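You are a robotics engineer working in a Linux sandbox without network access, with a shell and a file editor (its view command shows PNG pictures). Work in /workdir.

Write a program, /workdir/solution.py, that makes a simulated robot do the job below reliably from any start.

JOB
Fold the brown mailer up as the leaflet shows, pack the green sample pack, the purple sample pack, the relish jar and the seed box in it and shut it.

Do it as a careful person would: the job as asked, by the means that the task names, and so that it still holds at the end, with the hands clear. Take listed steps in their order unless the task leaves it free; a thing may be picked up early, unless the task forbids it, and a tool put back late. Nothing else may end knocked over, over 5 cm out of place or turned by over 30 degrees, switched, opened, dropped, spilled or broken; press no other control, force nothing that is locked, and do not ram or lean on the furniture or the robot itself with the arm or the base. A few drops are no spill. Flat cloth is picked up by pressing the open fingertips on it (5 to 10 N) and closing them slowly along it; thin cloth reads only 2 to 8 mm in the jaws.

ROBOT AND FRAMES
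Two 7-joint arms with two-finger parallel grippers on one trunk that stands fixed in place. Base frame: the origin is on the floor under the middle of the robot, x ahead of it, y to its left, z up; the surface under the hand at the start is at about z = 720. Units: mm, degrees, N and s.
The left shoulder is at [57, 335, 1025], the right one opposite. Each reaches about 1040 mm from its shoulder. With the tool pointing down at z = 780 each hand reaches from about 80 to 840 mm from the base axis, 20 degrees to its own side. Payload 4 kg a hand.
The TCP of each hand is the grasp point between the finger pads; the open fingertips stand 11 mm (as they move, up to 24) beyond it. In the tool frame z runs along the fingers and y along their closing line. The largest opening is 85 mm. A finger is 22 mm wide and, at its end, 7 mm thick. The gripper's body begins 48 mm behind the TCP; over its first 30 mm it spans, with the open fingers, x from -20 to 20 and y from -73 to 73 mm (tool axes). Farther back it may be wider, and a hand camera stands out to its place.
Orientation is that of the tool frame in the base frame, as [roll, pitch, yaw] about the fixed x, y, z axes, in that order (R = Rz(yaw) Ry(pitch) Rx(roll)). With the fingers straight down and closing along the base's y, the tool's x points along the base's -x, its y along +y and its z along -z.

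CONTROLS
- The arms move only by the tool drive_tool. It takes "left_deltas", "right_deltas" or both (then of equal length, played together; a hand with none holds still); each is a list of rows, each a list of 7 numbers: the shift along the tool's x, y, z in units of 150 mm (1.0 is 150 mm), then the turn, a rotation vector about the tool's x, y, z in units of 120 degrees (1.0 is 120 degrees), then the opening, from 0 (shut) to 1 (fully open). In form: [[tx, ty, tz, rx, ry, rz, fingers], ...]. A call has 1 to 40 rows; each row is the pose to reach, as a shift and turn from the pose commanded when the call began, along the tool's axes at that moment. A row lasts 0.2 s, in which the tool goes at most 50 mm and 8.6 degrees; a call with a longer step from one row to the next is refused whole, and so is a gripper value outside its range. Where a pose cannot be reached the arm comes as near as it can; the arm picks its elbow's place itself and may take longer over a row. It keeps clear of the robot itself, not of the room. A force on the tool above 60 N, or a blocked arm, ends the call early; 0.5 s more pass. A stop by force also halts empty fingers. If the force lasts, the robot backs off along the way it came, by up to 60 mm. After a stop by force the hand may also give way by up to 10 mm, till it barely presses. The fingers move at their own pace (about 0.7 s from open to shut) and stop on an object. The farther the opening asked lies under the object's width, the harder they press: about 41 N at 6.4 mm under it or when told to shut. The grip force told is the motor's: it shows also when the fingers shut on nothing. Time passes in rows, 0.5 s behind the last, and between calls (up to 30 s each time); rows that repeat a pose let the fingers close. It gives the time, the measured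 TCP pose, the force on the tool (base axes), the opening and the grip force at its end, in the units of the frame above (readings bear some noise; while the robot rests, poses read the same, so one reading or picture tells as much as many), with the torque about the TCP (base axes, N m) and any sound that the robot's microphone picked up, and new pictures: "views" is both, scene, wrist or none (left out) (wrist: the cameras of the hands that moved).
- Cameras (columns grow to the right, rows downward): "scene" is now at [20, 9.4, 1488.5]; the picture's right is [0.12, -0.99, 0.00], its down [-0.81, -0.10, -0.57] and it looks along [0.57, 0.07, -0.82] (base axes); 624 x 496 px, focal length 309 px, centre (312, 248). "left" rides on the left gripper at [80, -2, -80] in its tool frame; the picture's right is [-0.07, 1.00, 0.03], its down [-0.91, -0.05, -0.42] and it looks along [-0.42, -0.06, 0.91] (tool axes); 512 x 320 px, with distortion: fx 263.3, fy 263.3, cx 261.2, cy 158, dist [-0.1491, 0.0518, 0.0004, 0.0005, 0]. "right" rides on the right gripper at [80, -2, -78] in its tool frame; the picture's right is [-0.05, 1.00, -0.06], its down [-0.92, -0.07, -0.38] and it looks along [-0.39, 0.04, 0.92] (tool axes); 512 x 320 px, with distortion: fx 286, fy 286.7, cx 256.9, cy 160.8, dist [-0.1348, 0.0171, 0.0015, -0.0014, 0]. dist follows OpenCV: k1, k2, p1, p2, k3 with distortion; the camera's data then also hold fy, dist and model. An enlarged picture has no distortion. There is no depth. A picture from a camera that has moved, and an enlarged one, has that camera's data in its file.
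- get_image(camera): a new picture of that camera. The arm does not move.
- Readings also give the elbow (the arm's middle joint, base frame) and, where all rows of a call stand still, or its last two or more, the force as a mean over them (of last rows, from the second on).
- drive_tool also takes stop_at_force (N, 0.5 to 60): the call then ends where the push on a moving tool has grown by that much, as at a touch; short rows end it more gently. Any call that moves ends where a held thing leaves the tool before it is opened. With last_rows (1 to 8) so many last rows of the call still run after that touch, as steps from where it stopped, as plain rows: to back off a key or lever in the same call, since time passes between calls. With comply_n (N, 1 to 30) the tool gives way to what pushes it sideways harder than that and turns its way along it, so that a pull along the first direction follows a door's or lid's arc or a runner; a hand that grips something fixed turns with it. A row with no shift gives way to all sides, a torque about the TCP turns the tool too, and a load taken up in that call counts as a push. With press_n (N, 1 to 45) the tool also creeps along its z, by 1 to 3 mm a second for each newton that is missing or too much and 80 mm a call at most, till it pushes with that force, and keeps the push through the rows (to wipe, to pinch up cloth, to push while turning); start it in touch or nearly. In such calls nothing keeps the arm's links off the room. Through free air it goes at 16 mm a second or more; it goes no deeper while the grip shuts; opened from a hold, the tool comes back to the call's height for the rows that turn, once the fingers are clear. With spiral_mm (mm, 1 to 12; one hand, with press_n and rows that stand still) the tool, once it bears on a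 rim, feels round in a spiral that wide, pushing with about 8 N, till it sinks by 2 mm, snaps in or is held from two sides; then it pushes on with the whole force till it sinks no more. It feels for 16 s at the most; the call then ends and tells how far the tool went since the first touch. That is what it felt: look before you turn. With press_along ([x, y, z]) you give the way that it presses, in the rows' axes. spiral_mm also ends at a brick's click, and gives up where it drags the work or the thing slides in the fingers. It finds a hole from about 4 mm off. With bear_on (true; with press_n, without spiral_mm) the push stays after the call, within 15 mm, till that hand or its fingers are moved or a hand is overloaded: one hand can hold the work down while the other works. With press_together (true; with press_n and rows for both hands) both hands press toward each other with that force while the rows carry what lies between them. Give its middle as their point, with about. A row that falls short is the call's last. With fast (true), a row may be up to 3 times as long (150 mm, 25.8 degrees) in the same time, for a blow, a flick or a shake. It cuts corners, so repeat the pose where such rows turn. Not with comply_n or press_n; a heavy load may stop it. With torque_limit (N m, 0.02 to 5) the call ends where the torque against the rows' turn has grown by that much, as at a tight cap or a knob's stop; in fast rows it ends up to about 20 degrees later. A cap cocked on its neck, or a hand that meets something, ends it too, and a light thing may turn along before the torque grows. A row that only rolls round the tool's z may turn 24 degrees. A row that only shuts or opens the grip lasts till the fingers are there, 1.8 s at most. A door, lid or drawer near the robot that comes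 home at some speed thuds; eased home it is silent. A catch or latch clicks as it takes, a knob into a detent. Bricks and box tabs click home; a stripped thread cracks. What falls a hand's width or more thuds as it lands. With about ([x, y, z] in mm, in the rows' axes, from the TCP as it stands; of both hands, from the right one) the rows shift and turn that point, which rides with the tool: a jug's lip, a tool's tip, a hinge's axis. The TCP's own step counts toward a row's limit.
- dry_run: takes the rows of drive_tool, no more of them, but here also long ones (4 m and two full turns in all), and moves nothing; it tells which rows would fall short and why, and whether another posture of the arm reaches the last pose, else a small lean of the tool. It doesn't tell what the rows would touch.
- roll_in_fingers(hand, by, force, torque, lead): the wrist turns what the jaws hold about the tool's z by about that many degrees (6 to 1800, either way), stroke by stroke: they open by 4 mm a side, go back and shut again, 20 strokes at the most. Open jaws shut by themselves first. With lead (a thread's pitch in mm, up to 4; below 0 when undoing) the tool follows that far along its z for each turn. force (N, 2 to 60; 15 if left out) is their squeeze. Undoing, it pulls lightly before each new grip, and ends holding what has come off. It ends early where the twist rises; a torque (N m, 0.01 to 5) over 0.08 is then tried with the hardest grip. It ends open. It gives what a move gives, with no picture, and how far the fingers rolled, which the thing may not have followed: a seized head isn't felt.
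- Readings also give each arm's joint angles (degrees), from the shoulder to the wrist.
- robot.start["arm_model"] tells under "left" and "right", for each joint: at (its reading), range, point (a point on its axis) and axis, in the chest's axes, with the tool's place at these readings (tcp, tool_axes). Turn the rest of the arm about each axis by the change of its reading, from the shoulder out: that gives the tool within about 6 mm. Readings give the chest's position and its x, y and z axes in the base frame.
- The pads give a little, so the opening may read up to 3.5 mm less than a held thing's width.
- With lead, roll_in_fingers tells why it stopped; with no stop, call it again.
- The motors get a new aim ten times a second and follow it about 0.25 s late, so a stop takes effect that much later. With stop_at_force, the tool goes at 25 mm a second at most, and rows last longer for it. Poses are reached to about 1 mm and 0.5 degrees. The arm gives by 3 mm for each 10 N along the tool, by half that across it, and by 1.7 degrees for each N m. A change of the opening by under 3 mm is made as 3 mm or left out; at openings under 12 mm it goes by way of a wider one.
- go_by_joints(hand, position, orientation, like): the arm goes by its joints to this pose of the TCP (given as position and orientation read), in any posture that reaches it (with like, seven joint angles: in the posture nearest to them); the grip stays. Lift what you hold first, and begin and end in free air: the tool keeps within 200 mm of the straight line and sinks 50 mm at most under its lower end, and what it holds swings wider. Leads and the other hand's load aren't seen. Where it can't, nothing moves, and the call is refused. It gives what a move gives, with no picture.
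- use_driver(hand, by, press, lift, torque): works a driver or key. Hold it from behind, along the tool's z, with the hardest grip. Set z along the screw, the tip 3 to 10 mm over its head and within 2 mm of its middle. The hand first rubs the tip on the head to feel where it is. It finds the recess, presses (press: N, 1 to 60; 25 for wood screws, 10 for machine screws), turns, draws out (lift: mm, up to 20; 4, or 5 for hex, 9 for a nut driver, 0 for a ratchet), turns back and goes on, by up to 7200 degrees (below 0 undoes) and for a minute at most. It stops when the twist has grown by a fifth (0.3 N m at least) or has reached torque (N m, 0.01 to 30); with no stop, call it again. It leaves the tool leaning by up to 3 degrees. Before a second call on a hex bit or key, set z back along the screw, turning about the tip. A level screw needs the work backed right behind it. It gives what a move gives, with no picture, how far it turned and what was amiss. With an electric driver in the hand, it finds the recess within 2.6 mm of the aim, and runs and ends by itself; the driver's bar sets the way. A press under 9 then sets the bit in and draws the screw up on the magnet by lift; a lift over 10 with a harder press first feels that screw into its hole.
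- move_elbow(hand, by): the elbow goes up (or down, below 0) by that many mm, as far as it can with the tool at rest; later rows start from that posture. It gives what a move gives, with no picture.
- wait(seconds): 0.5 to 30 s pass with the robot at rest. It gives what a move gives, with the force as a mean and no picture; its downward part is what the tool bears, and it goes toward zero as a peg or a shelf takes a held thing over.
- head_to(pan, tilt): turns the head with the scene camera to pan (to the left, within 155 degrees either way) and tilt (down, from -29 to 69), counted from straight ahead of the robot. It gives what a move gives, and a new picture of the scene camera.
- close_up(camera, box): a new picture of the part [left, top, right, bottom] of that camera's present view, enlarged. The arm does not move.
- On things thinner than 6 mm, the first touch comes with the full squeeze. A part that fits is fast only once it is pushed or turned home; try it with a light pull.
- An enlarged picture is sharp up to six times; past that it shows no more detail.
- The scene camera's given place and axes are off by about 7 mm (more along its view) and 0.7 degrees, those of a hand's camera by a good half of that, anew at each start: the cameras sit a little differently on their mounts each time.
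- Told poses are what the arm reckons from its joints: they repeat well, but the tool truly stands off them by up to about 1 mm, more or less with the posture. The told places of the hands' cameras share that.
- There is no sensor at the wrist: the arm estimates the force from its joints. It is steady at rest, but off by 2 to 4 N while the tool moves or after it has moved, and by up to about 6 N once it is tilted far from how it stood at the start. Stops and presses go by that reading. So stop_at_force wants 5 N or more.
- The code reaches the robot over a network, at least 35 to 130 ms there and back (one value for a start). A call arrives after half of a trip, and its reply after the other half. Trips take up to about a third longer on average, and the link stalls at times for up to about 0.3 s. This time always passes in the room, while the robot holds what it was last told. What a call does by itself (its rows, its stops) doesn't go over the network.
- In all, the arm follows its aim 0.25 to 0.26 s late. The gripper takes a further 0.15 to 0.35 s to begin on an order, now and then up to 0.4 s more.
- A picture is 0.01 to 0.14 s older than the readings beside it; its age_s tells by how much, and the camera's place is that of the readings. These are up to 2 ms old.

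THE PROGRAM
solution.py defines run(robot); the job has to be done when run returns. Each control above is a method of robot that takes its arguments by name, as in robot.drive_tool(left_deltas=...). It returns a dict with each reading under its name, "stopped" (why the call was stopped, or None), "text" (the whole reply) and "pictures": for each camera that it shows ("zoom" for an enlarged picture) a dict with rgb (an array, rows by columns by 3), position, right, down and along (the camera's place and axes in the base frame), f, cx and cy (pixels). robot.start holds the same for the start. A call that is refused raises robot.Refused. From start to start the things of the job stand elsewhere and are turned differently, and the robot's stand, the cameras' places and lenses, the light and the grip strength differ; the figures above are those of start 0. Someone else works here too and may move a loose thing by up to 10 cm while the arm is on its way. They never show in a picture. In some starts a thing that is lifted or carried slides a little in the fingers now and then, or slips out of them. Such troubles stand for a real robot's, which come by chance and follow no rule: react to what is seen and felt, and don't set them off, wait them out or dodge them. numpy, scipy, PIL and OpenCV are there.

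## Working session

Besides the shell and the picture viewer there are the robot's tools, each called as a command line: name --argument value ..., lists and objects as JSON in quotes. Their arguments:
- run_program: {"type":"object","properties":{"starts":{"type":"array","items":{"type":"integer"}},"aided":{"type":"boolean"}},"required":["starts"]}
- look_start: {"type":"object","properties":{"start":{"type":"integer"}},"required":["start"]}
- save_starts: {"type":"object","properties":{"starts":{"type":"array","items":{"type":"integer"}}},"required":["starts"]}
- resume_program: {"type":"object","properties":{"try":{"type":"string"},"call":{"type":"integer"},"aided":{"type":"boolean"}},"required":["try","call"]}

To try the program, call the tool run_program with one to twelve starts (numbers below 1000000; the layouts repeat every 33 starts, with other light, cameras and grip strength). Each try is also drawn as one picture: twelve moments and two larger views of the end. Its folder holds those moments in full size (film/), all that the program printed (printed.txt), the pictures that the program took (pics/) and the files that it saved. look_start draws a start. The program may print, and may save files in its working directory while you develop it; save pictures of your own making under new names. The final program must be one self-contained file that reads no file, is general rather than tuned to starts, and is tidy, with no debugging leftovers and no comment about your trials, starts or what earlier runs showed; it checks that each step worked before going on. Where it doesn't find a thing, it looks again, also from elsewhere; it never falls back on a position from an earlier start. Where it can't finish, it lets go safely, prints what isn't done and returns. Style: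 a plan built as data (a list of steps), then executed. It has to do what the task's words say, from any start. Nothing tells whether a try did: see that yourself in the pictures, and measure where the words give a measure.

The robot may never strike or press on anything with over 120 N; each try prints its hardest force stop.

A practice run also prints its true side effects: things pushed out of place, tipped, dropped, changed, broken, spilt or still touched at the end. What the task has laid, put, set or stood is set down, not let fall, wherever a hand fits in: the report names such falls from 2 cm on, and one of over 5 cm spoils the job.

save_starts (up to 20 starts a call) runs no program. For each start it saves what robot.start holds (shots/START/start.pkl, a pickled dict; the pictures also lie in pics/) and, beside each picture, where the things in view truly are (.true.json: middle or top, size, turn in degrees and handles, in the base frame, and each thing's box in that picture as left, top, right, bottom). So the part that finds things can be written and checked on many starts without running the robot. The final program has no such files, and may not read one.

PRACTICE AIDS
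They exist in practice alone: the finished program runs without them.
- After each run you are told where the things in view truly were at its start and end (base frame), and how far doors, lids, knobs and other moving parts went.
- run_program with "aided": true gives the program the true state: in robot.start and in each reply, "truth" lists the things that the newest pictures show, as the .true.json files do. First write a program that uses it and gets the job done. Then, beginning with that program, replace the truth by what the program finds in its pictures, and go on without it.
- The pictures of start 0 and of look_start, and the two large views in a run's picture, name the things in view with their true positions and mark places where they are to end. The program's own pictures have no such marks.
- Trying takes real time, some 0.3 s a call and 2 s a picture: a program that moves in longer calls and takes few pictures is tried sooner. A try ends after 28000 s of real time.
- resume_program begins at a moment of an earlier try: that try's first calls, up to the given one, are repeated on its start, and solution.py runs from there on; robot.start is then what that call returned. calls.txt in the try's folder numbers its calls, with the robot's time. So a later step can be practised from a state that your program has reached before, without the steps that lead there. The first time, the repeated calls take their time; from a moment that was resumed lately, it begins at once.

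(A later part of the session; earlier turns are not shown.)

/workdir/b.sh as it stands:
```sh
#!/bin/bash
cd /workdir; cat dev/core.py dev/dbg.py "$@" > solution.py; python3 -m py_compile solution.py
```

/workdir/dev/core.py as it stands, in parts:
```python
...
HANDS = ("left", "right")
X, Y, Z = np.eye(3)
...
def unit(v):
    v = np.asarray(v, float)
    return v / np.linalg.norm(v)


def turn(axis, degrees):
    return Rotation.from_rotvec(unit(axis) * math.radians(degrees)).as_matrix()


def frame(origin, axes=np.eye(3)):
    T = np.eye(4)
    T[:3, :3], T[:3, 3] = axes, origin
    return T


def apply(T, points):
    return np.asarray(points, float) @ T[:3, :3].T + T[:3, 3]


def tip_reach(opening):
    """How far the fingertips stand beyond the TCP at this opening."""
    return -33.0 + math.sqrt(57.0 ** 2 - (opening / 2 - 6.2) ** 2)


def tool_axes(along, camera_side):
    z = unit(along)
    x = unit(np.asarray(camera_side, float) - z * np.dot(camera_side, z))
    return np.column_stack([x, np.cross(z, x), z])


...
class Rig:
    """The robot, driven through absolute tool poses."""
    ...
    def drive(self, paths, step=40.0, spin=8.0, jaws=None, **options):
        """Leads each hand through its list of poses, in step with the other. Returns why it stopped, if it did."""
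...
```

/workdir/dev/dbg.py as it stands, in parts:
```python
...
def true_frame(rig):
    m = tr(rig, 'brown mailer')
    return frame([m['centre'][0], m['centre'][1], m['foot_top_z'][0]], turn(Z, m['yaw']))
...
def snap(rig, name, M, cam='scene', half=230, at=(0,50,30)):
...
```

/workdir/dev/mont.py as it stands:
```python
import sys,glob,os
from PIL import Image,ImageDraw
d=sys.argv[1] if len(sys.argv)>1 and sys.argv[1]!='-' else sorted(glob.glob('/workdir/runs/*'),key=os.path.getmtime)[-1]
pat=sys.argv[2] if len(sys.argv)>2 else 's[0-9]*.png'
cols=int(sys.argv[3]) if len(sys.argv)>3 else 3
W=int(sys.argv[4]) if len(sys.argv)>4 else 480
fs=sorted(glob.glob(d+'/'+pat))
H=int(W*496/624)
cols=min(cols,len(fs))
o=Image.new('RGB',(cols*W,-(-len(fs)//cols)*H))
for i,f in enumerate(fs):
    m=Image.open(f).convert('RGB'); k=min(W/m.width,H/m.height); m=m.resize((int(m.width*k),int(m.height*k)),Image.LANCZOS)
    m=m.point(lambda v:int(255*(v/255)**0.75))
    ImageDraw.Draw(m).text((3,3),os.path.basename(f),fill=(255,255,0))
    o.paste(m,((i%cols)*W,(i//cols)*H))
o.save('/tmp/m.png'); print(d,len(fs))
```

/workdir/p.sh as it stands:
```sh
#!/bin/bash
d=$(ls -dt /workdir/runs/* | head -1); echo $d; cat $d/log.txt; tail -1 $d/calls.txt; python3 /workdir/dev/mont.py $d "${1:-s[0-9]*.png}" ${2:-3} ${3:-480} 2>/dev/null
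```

```bash
cd /workdir
cat >> dev/core.py <<'E'

    def travel(self, goals, jaws=None):
        """Moves through free air along lists of poses; each wrist rolls the way round that its joint allows."""
        count = max(len(g) for g in goals.values())
        goals = {h: [self.aim[h]] + list(g) + [g[-1]] * (count - len(g)) for h, g in goals.items()}
        paths = {h: [] for h in goals}
        for i in range(count):
            ends = {h: (posture(h, g[i]), posture(h, g[i + 1])) for h, g in goals.items()}
            n = max(1, math.ceil(max(max(np.linalg.norm((b - a)[:3]) / 44, np.linalg.norm((b - a)[3:]) / 8.2) for a, b in ends.values())))
            for h, (a, b) in ends.items():
                paths[h] += [from_posture(a + (b - a) * (k + 1) / n) for k in range(n)]
        return self.drive(paths, step=49.0, spin=8.5, jaws=jaws)


SIDE = {"left": -1, "right": 1}
OTHER = {"left": "right", "right": "left"}
DOWN = np.diag([1.0, -1.0, -1.0])


def swing_to(along):
    """The rotation vector, in degrees, that tips a hanging tool into this direction."""
    axis = np.cross(-Z, along)
    size = np.linalg.norm(axis)
    return axis / size * math.degrees(math.atan2(size, -along[2])) if size > 1e-9 else np.zeros(3)


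def posture(hand, T):
    """A pose as position, lean and roll; the roll is counted within the range of that hand's wrist."""
    swing = swing_to(T[:3, 2])
    upright = Rotation.from_rotvec(-swing, degrees=True).apply(T[:3, 0])
    roll = (SIDE[hand] * math.degrees(math.atan2(upright[1], upright[0])) + 140) % 360 - 140
    return np.r_[T[:3, 3], swing[:2], SIDE[hand] * roll]


def from_posture(p):
    return frame(p[:3], Rotation.from_rotvec([p[3], p[4], 0], degrees=True).as_matrix() @ turn(Z, p[5]) @ DOWN)


def cos(degrees):
    return math.cos(math.radians(degrees))


def sin(degrees):
    return math.sin(math.radians(degrees))


def finger_pose(M, hand, tip, lean=(0, 0), roll=180, opening=0.0, push=None):
    """The tool pose with the fingertips at tip, in the mailer's frame M mirrored so that +x is the hand's own side.

    lean: degrees outward and toward the lid. roll: 0 has the camera toward the lid, 90 inward, 180 to the front.
    With push, it is the fingertips' foremost corner in that direction that comes to lie at tip.
    """
    along = unit([-math.tan(math.radians(lean[0])), -math.tan(math.radians(lean[1])), -1])
    camera = Rotation.from_rotvec(swing_to(along), degrees=True).apply([-sin(roll), cos(roll), 0])
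    tip = np.array(tip, float)
    if push is not None:
        push = unit(push)
        tip -= push * (11 * abs(push @ camera) + (opening / 2 + 6.5) * abs(push @ np.cross(along, camera)))
    mirror = np.array([SIDE[hand], 1, 1])
    return M @ frame((tip - along * tip_reach(opening)) * mirror, tool_axes(along * mirror, camera * mirror))
E
cat > dev/fold.py <<'E'

GIVE_ACROSS, GIVE_DOWN = 0.65, 0.43


class Job:
    def __init__(self, robot):
        self.rig = Rig(robot)
        self.M = None
        self.held = {}

    def locate(self):
        self.M = true_frame(self.rig)

    def at(self, hand, tip, *args, **kw):
        return finger_pose(self.M, hand, tip, *args, **kw)

    def log(self, tag, hands=HANDS):
        log(self.rig, tag, self.M, hands)

    def rest_pose(self, hand):
        return self.at(hand, (250, -40, 170), (15, 0), 135)

    def rest(self, *hands):
        self.rig.travel({h: [self.rest_pose(h)] for h in hands or HANDS}, jaws={h: 0 for h in hands or HANDS})

    def hold_path(self, hand, point, lean, roll, height=70):
        self.held[hand] = (point, lean, roll)
        return [self.at(hand, (*point, z), lean, roll) for z in (height, 14)]

    def hold_pose(self, hand, force, shift=(0, 0)):
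        point, lean, roll = self.held[hand]
        return self.at(hand, (*np.add(point, shift), 3 - force * 0.52), lean, roll, push=-Z)

    def unhold(self, hand, height=70):
        point, lean, roll = self.held.pop(hand)
        self.rig.drive({hand: [self.at(hand, (*point, z), lean, roll) for z in (0, 12, 40, height)]})


def pry(job, hand, hinge, outward, length, hold_at, roll, force):
    rig, other = job.rig, OTHER[hand]
    job.locate()
    hinge, outward = np.array([*hinge, 0.0]), np.array([*outward, 0.0])

    def edge(angle, radius, offset=(0, 0, 0)):
        return job.at(hand, hinge + radius * (cos(angle) * outward + sin(angle) * Z) + offset, (0, 0), roll, push=-outward)

    def loaded(angle):
        bend = force / 4.8 * min(1, angle / 15)
        inward, up = force * cos(angle) + bend * sin(angle), bend * cos(angle) - force * sin(angle)
        return edge(angle, length - 3.5, -outward * (2.5 + GIVE_ACROSS * inward) + Z * GIVE_DOWN * up)

    rig.travel({other: job.hold_path(other, (-hold_at[0], hold_at[1]), (35, 0), 170),
                hand: [edge(0, length + 10, 70 * Z), edge(0, length + 10, 10 * Z)]}, jaws={hand: 0, other: 0})
    rig.drive({other: [job.hold_pose(other, 16 + force)], hand: [edge(0, length + 7, -Z)]}, step=8)
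    job.log('down')
    rig.drive({other: [job.hold_pose(other, 16 + force, outward[:2] * [-1, 1] * force / 2)], hand: [loaded(0)]}, step=6)
    job.log('push')
    rig.drive({hand: [loaded(a) for a in range(3, 61, 3)]})
    job.log('lifted')
    rig.drive({other: [job.hold_pose(other, 16 + force)], hand: [edge(50, length + 6), edge(45, length + 35)]}, step=15)
    job.unhold(other)
    job.log('pried', [])


def drag(job, hand, goal):
    rig = job.rig
    job.locate()
    start = job.M
    P = lambda M, z: finger_pose(M, hand, (110, 0, z), (0, 0), 90, 85)
    rig.travel({hand: [P(start, 60), P(start, 10)]}, jaws={hand: 85})
    rig.drive({hand: [P(start, -2)]}, step=5)
    while rig.drive({hand: [P(goal, -2)]}, step=15, spin=5):
        job.log('drag stop')
    rig.drive({hand: [P(goal, 10), P(goal, 60)]})
    job.log('dragged', [])


def raise_back(job):
    rig, hand, other = job.rig, 'right', 'left'
    job.locate()
    def P(angle, radius, lean, dz=0):
        n = np.array([0, -sin(angle), cos(angle)]) if angle > 75 else -Y
        return job.at(hand, (-10, 56.5 + radius * cos(angle), 1.5 + radius * sin(angle) + dz), (10, lean), 90, push=n)
    rig.travel({other: job.hold_path(other, (120, -25), (45, 0), 170),
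                hand: [P(0, 232, 12, 60), P(0, 230, 12, 10)]}, jaws={hand: 0, other: 0})
    rig.drive({other: [job.hold_pose(other, 35)], hand: [P(0, 225, 12, 3)]}, step=8)
    job.log('down')
    for a, r, l, dz in ((0, 208, 12, 3), (8, 207, 12, 0), (16, 207, 15, 0), (30, 205, 15, 0), (45, 203, 15, 0), (60, 200, 15, 0), (75, 197, 15, 0), (90, 192, 10, 0), (110, 180, 5, 0), (125, 140, 0, 0), (135, 110, 0, 0), (146, 100, 0, 0)):
        rig.drive({hand: [P(a, r, l, dz)]}, step=10)
        job.log(f'a{a}', [hand])
    rig.drive({hand: [P(130, 110, 0), P(115, 160, 5), P(100, 210, 10), P(90, 260, 10)]}, step=20)
    job.unhold(other)
    job.log('back', [])
    rig.travel({hand: [job.at(hand, (200, 30, 260), (10, 0), 110), job.rest_pose(hand)], other: [job.rest_pose(other)]})


def raise_front(job, top=149):
    rig, hand, other = job.rig, 'right', 'left'
    job.locate()
    def P(angle, radius=45):
        n = np.array([0, sin(angle), cos(angle)])
        return job.at(hand, np.array([45, -56.5 - radius * cos(angle), 1.5 + radius * sin(angle)]) - 1.5 * n, (20, -25), 180, push=n)
    rig.travel({other: job.hold_path(other, (20, 20), (35, -10), 180),
                hand: [P(50, 110), P(10, 80)]}, jaws={hand: 0, other: 0})
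    rig.drive({other: [job.hold_pose(other, 30)], hand: [P(10, 70)]}, step=8)
    job.log('down')
    rig.drive({hand: [P(a) for a in np.linspace(15, top, 15)]}, step=12)
    job.log('top')
    rig.drive({hand: [P(a) for a in np.linspace(top, 70, 7)[1:]] + [P(65, 100)]})
    job.unhold(other)
    job.log('front', [])
E
cat > dev/x.py <<'E'
def run(robot):
    job = Job(robot); job.locate()
    job.rest()
    drag(job, 'right', frame((450, 0, job.M[2, 3]), turn(Z, -90)))
    pry(job, 'right', (25, 224.2), (0, 1), 51.3, (25, 135), 60, 21)
    pry(job, 'right', (160, 0), (1, 0), 57.5, (110, 0), 150, 15)
    pry(job, 'right', (30, -56.5), (0, -1), 57.5, (25, 30), 120, 24)
    job.rest()
    pry(job, 'left', (160, 0), (1, 0), 57.5, (110, 0), 150, 15)
    job.rest()
    raise_back(job)
    raise_front(job)
    job.rest()
    snap(job.rig, 'a', job.M)
E
./b.sh dev/fold.py dev/x.py
```

```text
(no output)
```

run_program --starts '[68]' --aided true

```text
start 68: the program ran to its end; ended at 121 s after 55 calls; force stops 0; side effects: none; picture: runs/018_start68/film.png
truly, at the start (base frame, mm): brown mailer middle [462.0, -13.0, 722.0], turned -110.0 degrees; sample pack middle [705.0, -334.0, 738.0], turned -49.0 degrees; brown mailer inside top [466.0, -14.0, 723.0], turned -110.0 degrees; sample pack middle [737.0, 140.0, 738.0], turned -112.0 degrees; relish jar middle [702.0, 282.0, 738.0], turned -94.0 degrees; seed box middle [558.0, -294.0, 729.0], turned 107.0 degrees; brown mailer right back ear middle [501.0, -154.0, 722.0], turned to 0.0 degrees (shut 90.0, open 0.0); brown mailer right lid wing middle [586.0, -172.0, 722.0], turned to 0.0 degrees (shut 90.0, open 0.0); brown mailer right wall top middle [408.0, -163.0, 722.0],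 turned to 0.0 degrees (shut 90.0, open 0.0); brown mailer right inner wall middle [397.0, -193.0, 722.0], turned to 0.0 degrees (shut 90.0, open 0.0); brown mailer right outer wall middle [419.0, -133.0, 722.0], turned to -0.0 degrees (shut 90.0, open 0.0); brown mailer back wall middle [543.0, -42.0, 722.0], turned to -0.0 degrees (shut 90.0, open 0.0); brown mailer lid middle [621.0, -70.0, 722.0], turned to -0.0 degrees (shut 90.0, open 0.0); brown mailer left inner wall middle [527.0, 167.0, 722.0], turned to 0.0 degrees (shut 90.0, open 0.0); brown mailer left wall top middle [516.0, 137.0, 722.0], turned to 0.0 degrees (shut 90.0, open 0.0); brown mailer right front ear middle [342.0, -97.0, 722.0], turned to -0.0 degrees (shut 90.0, open 0.0)
truly, at the end (base frame, mm): brown mailer middle [462.0, -10.0, 722.0], turned -110.0 degrees; sample pack middle [705.0, -334.0, 738.0], turned -49.0 degrees; brown mailer inside top [466.0, -11.0, 723.0], turned -110.0 degrees; sample pack middle [737.0, 140.0, 738.0], turned -112.0 degrees; relish jar middle [702.0, 282.0, 738.0], turned -94.0 degrees; seed box middle [558.0, -294.0, 729.0], turned 107.0 degrees; brown mailer right inner wall middle [396.0, -186.0, 736.0], turned to 28.4 degrees (shut 90.0, open 0.0); brown mailer left inner wall middle [528.0, 168.0, 732.0], turned to 21.4 degrees (shut 90.0, open 0.0); brown mailer right front ear middle [358.0, -99.0, 748.0], turned to -0.5 degrees (shut 90.0, open 0.0); brown mailer left front ear middle [442.0, 126.0, 748.0], turned to -0.5 degrees (shut 90.0, open 0.0); brown mailer left wall top middle [518.0, 140.0, 722.0], turned to -0.1 degrees (shut 90.0, open 0.0); brown mailer right wall top middle [406.0, -160.0, 722.0], turned to 0.8 degrees (shut 90.0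, open 0.0); brown mailer left outer wall middle [507.0, 110.0, 722.0], turned to 0.0 degrees (shut 90.0, open 0.0); brown mailer right outer wall middle [418.0, -129.0, 722.0], turned to -0.0 degrees (shut 90.0, open 0.0); brown mailer left back ear middle [583.0, 73.0, 722.0], turned to 0.1 degrees (shut 90.0, open 0.0); brown mailer right back ear middle [499.0, -151.0, 722.0], turned to 0.1 degrees (shut 90.0, open 0.0)
truly, parts that move: brown mailer right back ear turns from 90 (shut) to 0 (open) degrees: 0 at the start, 0 to 0.1 on the way, 0.1 at the end; brown mailer right lid wing turns from 90 (shut) to 0 (open) degrees: 0 at the start, 0 to 0.2 on the way, 0.2 at the end; brown mailer right wall top turns from 90 (shut) to 0 (open) degrees: 0 at the start, 0 to 0.9 on the way, 0.8 at the end; brown mailer right inner wall turns from 90 (shut) to 0 (open) degrees: 0 at the start, 0 to 63.4 on the way, 28.4 at the end; brown mailer right outer wall turns from 90 (shut) to 0 (open) degrees: -0 at the start, -0 to 0.1 on the way, -0 at the end; brown mailer back wall turns from 90 (shut) to 0 (open) degrees: -0 at the start, -0 to -0 on the way, 0 at the end; brown mailer lid turns from 90 (shut) to 0 (open) degrees: -0 at the start, -0.1 to 2.7 on the way, -0 at the end; brown mailer left inner wall turns from 90 (shut) to 0 (open) degrees: 0 at the start, 0 to 63.3 on the way, 21.4 at the end
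```

```bash
cd /workdir; ./p.sh
```

```text
/workdir/runs/018_start68
[9] dragged: M462,-13,722 y-110 t0  
[13] down: l tip[ 25.2 134.9   5.1] err[ 0.1 -0.2 16.5] F[ -6.3 -10.2  24.5] o0.0 | r tip[ 24.6 293.3   0.7] err[-0.3 -0.3  1.7] F[ 0.  -2.3  2.9] o0.0 | M462,-13,722 y-110 t0  
[15] push: l tip[ 26.8 140.9   4.9] err[ 1.6 -4.4 16.3] F[ -6.8 -19.2  29.1] o0.0 | r tip[ 24.6 283.7   7.9] err[ 0.  15.7  7.8] F[-4.4 25.9  0.9] o0.0 | M462,-13,722 y-110 t0 tuck=8 
[19] lifted: l tip[ 26.9 141.3   4.9] err[ 1.8 -4.  16.3] F[ -6.5 -18.1  28.1] o0.0 | r tip[ 24.6 256.6  46.6] err[-0.2  8.6 12.1] F[ 0.8 11.5 11.4] o0.0 | M462,-13,722 y-110 t0 tuck=62 
[23] pried: M462,-13,722 y-110 t0 tuck=28 
[27] down: l tip[109.6  -0.8   5.1] err[-0.5 -1.  13.5] F[-5.1 -7.7 23.6] o0.0 | r tip[235.6  -0.2   0.4] err[ 0.1 -0.2  1.4] F[ 1.8 -2.7  4. ] o0.0 | M462,-13,722 y-110 t0  
[29] push: l tip[110.1  -0.2   5. ] err[-7.3 -0.4 13.5] F[-15.3 -10.7  27.6] o0.0 | r tip[227.1  -0.2   0.7] err[13.5 -0.1  0.7] F[24.5  2.   3.6] o0.0 | M462,-13,722 y-110 t0  
[33] lifted: l tip[110.3   0.9   4.9] err[-7.1  0.6 13.4] F[-14.6  -8.5  25.3] o0.0 | r tip[194.8  -1.7  50.4] err[ 5.5 -1.6  8.6] F[15.3 -5.2 21.8] o0.0 | M465,-13,722 y-111 t0 RiW=63 
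[36] pried: M465,-13,722 y-111 t0 RWt=1 RiW=29 
[40] down: l tip[25.1 29.7  5.1] err[-0.  -0.6 18.1] F[-5.7 -9.2 35.5] o0.0 | r tip[  29.5 -132.7    0.6] err[-0.6 -0.6  1.6] F[-0.4 -2.2  2.6] o0.0 | M465,-13,722 y-111 t0 RWt=1 
[42] push: l tip[23.8 30.5  5.2] err[-1.3 11.7 18.2] F[-1.5  9.  27.6] o0.0 | r tip[  30.4 -117.9    0.6] err[  0.3 -13.8   0.6] F[  0.9 -22.1   3.5] o0.0 | M469,-14,722 y-110 t0 RWt=1 
[46] lifted: l tip[23.8 30.5  5.2] err[-1.3 11.7 18.2] F[-1.5  9.4 27. ] o0.0 | r tip[ 30.2 -94.1  47.3] err[ -0.  -12.2   8.4] F[  5.3 -22.   20.5] o0.0 | M469,-14,722 y-110 t0 RWt=1 fW=54 
[50] pried: M469,-14,722 y-110 t0 RWt=1 fW=23 
[57] down: l tip[-235.7   -0.5    0.7] err[-0.2 -0.6  1.7] F[-1.  -0.8  5.7] o0.0 | r tip[-110.2    0.4    4.9] err[ 0.   0.2 13.1] F[ 7.6 -6.4 23.6] o0.0 | M469,-14,722 y-110 t0 fW=23 
[58] push: l tip[-227.2   -0.3    0.8] err[-13.9  -0.4   0.8] F[-18.3  -2.    4.4] o0.0 | r tip[-112.6    1.     4.7] err[ 4.9  0.8 13.1] F[16.8 -7.6 26.8] o0.0 | M469,-14,722 y-110 t0 fW=23 
[63] lifted: l tip[-196.8   -0.5   50.7] err[-7.5 -0.4  8.9] F[-10.7  -4.3  17.2] o0.0 | r tip[-112.7    1.1    4.7] err[ 4.9  0.9 13.1] F[16.4 -7.3 26.3] o0.0 | M469,-14,722 y-110 t0 LiW=63 fW=23 
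[67] pried: M469,-14,722 y-110 t0 LWt=1 LiW=29 fW=23 
[77] down: l tip[-119.9  -25.4    7.7] err[0. 0. 0.] F[-0.5  1.3  3.5] o0.0 | r tip[ -6.  285.2  23.4] err[0. 0. 0.] F[ 1.6 -1.7  1.4] o0.0 | M469,-14,722 y-110 t0 LWt=-1 LiW=20 fW=23 tuck=28 ['right hand out of reach, approached as far as the arm can: row 8 (row 8: joint 4 at its end (1 is at the shoulder); short by 7.0 mm and 1.0 degrees)']
[78] a0: r tip[-10.  271.8   5.3] err[0.  0.7 0.8] F[0.5 0.4 1.3] o0.0 | M462,-9,722 y-111 t0 LiW=20 fW=23 tuck=25 
[80] a8: r tip[ -9.9 267.5  29.6] err[ 0.1 -0.5 -0.7] F[ 0.1 -2.   0.4] o0.0 | M461,-9,722 y-111 t0 LiW=20 fW=23 lid=3 tuck=28 
[81] a16: r tip[ -8.9 260.8  58.4] err[ 1.3 -1.3 -0.2] F[ 0.9 -1.  -0.2] o0.0 | M461,-9,722 y-111 t0 LiW=20 fW=23 tuck=29 
[83] a30: r tip[ -9.2 240.8 104.3] err[0.9 0.2 0.3] F[ 0.7 -1.7 -1.5] o0.0 | M461,-9,722 y-111 t0 LiW=20 fW=23 tuck=29 
[85] a45: r tip[ -9.1 206.6 144.4] err[ 1.   0.1 -0.7] F[ 1.8 -1.4 -0.8] o0.0 | M461,-9,722 y-111 t0 LiW=20 fW=23 tuck=29 
[87] a60: r tip[ -8.9 163.2 173.6] err[ 1.2  0.2 -1.1] F[ 0.2 -1.6  0.2] o0.0 | M461,-9,722 y-111 t0 LiW=20 fW=23 tuck=29 
[89] a75: r tip[ -8.6 113.  191.7] err[ 1.5 -1.  -0.1] F[-0.2  0.2  0.2] o0.0 | M461,-9,722 y-111 t0 LiW=20 fW=23 tuck=29 
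[91] a90: r tip[ -8.4  63.3 192.9] err[ 1.6  0.3 -0.7] F[ 2.1 -0.7  1.5] o0.0 | M461,-9,722 y-111 t0 LiW=20 fW=23 
[93] a110: r tip[ -7.8   1.2 173.1] err[2.4 0.1 0.2] F[ 0.7 -0.5 -1.3] o0.0 | M461,-9,722 y-111 t0 LiW=20 fW=23 
[95] a125: r tip[ -8.5 -18.9 119.7] err[ 1.6 -0.4 -0.2] F[ 1.1 -0.4  0.3] o0.0 | M461,-9,722 y-111 t0 LiW=20 fW=23 
[96] a135: r tip[ -8.9 -17.9  83. ] err[ 1.2 -0.8 -0.5] F[-0.  -2.  -0.2] o0.0 | M461,-9,722 y-111 t0 LiW=20 fW=23 
[98] a146: r tip[ -9.3 -23.2  61.3] err[ 0.8  0.3 -0.4] F[ 0.7 -1.7  0.7] o0.0 | M461,-9,722 y-111 t0 LiW=20 fW=23 
[103] back: M461,-9,722 y-111 t0 LiW=21 fW=23 
[110] down: l tip[-19.7  20.2   5.9] err[ 0.2  0.2 13.2] F[-2.7 -6.5 27.9] o0.0 | r tip[  45.8 -128.1    6.2] err[ 1.  -0.9  1.9] F[ 0.4 -2.5  2.3] o0.0 | M461,-9,722 y-111 t0 LiW=21 fW=23 
[114] top: l tip[-19.7  20.8   5.7] err[ 0.2  0.8 13. ] F[-2.6 -4.5 26.2] o0.0 | r tip[ 45.4 -25.3  33.2] err[ 0.7 -4.7  4.3] F[  3.7 -11.    7.1] o0.0 | M462,-10,722 y-110 t0 LfE=-8 RWt=1 RfE=-8 RiW=28 fW=140 
[118] front: M462,-10,722 y-110 t0 LfE=-0 LiW=21 RfE=-0 fW=70 
55 121.0 s close_up
/workdir/runs/018_start68 1
```

View /tmp/m.png

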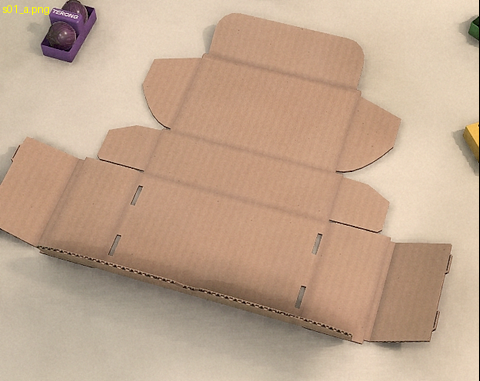

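```bash
cd /workdir && ls -la . dev runs && cat b.sh p.sh
```

```text
.:
total 60
drwxr-xr-x  8 agent agent  4096 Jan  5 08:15 .
drwxr-xr-x 22 root  root   4096 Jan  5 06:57 ..
drwxr-xr-x  2 agent agent  4096 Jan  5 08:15 __pycache__
-rwxr-xr-x  1 agent agent   106 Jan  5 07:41 b.sh
drwxr-xr-x  2 agent agent  4096 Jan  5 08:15 dev
-rwxr-xr-x  1 agent agent   180 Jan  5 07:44 p.sh
drwxr-xr-x  2 agent agent  4096 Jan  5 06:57 pics
drwxr-xr-x 18 agent agent  4096 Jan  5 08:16 runs
drwxr-xr-x 43 agent agent  4096 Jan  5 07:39 shots
-rw-r--r--  1 agent agent 14479 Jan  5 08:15 solution.py
drwxr-xr-x  3 agent agent  4096 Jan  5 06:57 start0

dev:
total 10076
drwxr-xr-x 2 agent agent    4096 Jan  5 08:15 .
drwxr-xr-x 8 agent agent    4096 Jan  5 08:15 ..
-rw-r--r-- 1 agent agent    6348 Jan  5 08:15 core.py
-rw-r--r-- 1 agent agent    2684 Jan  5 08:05 dbg.py
-rw-r--r-- 1 agent agent     945 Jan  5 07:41 e1.py
-rw-r--r-- 1 agent agent    1746 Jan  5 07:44 e2.py
-rw-r--r-- 1 agent agent    1550 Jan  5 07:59 e3.py
-rw-r--r-- 1 agent agent     586 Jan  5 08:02 e4.py
-rw-r--r-- 1 agent agent    2495 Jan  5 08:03 e5.py
-rw-r--r-- 1 agent agent    1598 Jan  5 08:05 e6.py
-rw-r--r-- 1 agent agent    4932 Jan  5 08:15 fold.py
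-rw-r--r-- 1 agent agent     788 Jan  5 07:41 mont.py
-rw-r--r-- 1 agent agent 2375221 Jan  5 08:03 mosaic.png
-rw-r--r-- 1 agent agent     973 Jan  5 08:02 mosaic.py
-rw-r--r-- 1 agent agent    1079 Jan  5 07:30 survey.py
-rw-r--r-- 1 agent agent 7870406 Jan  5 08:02 tiles.pkl
-rw-r--r-- 1 agent agent     515 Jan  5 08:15 x.py

runs:
total 72
drwxr-xr-x 18 agent agent 4096 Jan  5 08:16 .
drwxr-xr-x  8 agent agent 4096 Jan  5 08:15 ..
drwxr-xr-x  4 agent agent 4096 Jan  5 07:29 003_start0
drwxr-xr-x  4 agent agent 4096 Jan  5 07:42 005_start2
drwxr-xr-x  4 agent agent 4096 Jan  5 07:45 006_start2
drwxr-xr-x  4 agent agent 4096 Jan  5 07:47 007_start2
drwxr-xr-x  4 agent agent 4096 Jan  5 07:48 008_start2
drwxr-xr-x  4 agent agent 4096 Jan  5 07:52 009_start2
drwxr-xr-x  4 agent agent 4096 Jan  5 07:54 010_start2
drwxr-xr-x  4 agent agent 4096 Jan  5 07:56 011_start2
drwxr-xr-x  4 agent agent 4096 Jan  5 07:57 012_start2
drwxr-xr-x  4 agent agent 4096 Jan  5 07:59 013_start2
drwxr-xr-x  4 agent agent 4096 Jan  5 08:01 014_start2
drwxr-xr-x  4 agent agent 4096 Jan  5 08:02 015_start2
drwxr-xr-x  4 agent agent 4096 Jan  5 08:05 016_start2
drwxr-xr-x  4 agent agent 4096 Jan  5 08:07 017_start2
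drwxr-xr-x  4 agent agent 4096 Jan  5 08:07 017_start45
drwxr-xr-x  4 agent agent 4096 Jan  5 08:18 018_start68
#!/bin/bash
cd /workdir; cat dev/core.py dev/dbg.py "$@" > solution.py; python3 -m py_compile solution.py
#!/bin/bash
d=$(ls -dt /workdir/runs/* | head -1); echo $d; cat $d/log.txt; tail -1 $d/calls.txt; python3 /workdir/dev/mont.py $d "${1:-s[0-9]*.png}" ${2:-3} ${3:-480} 2>/dev/null
```

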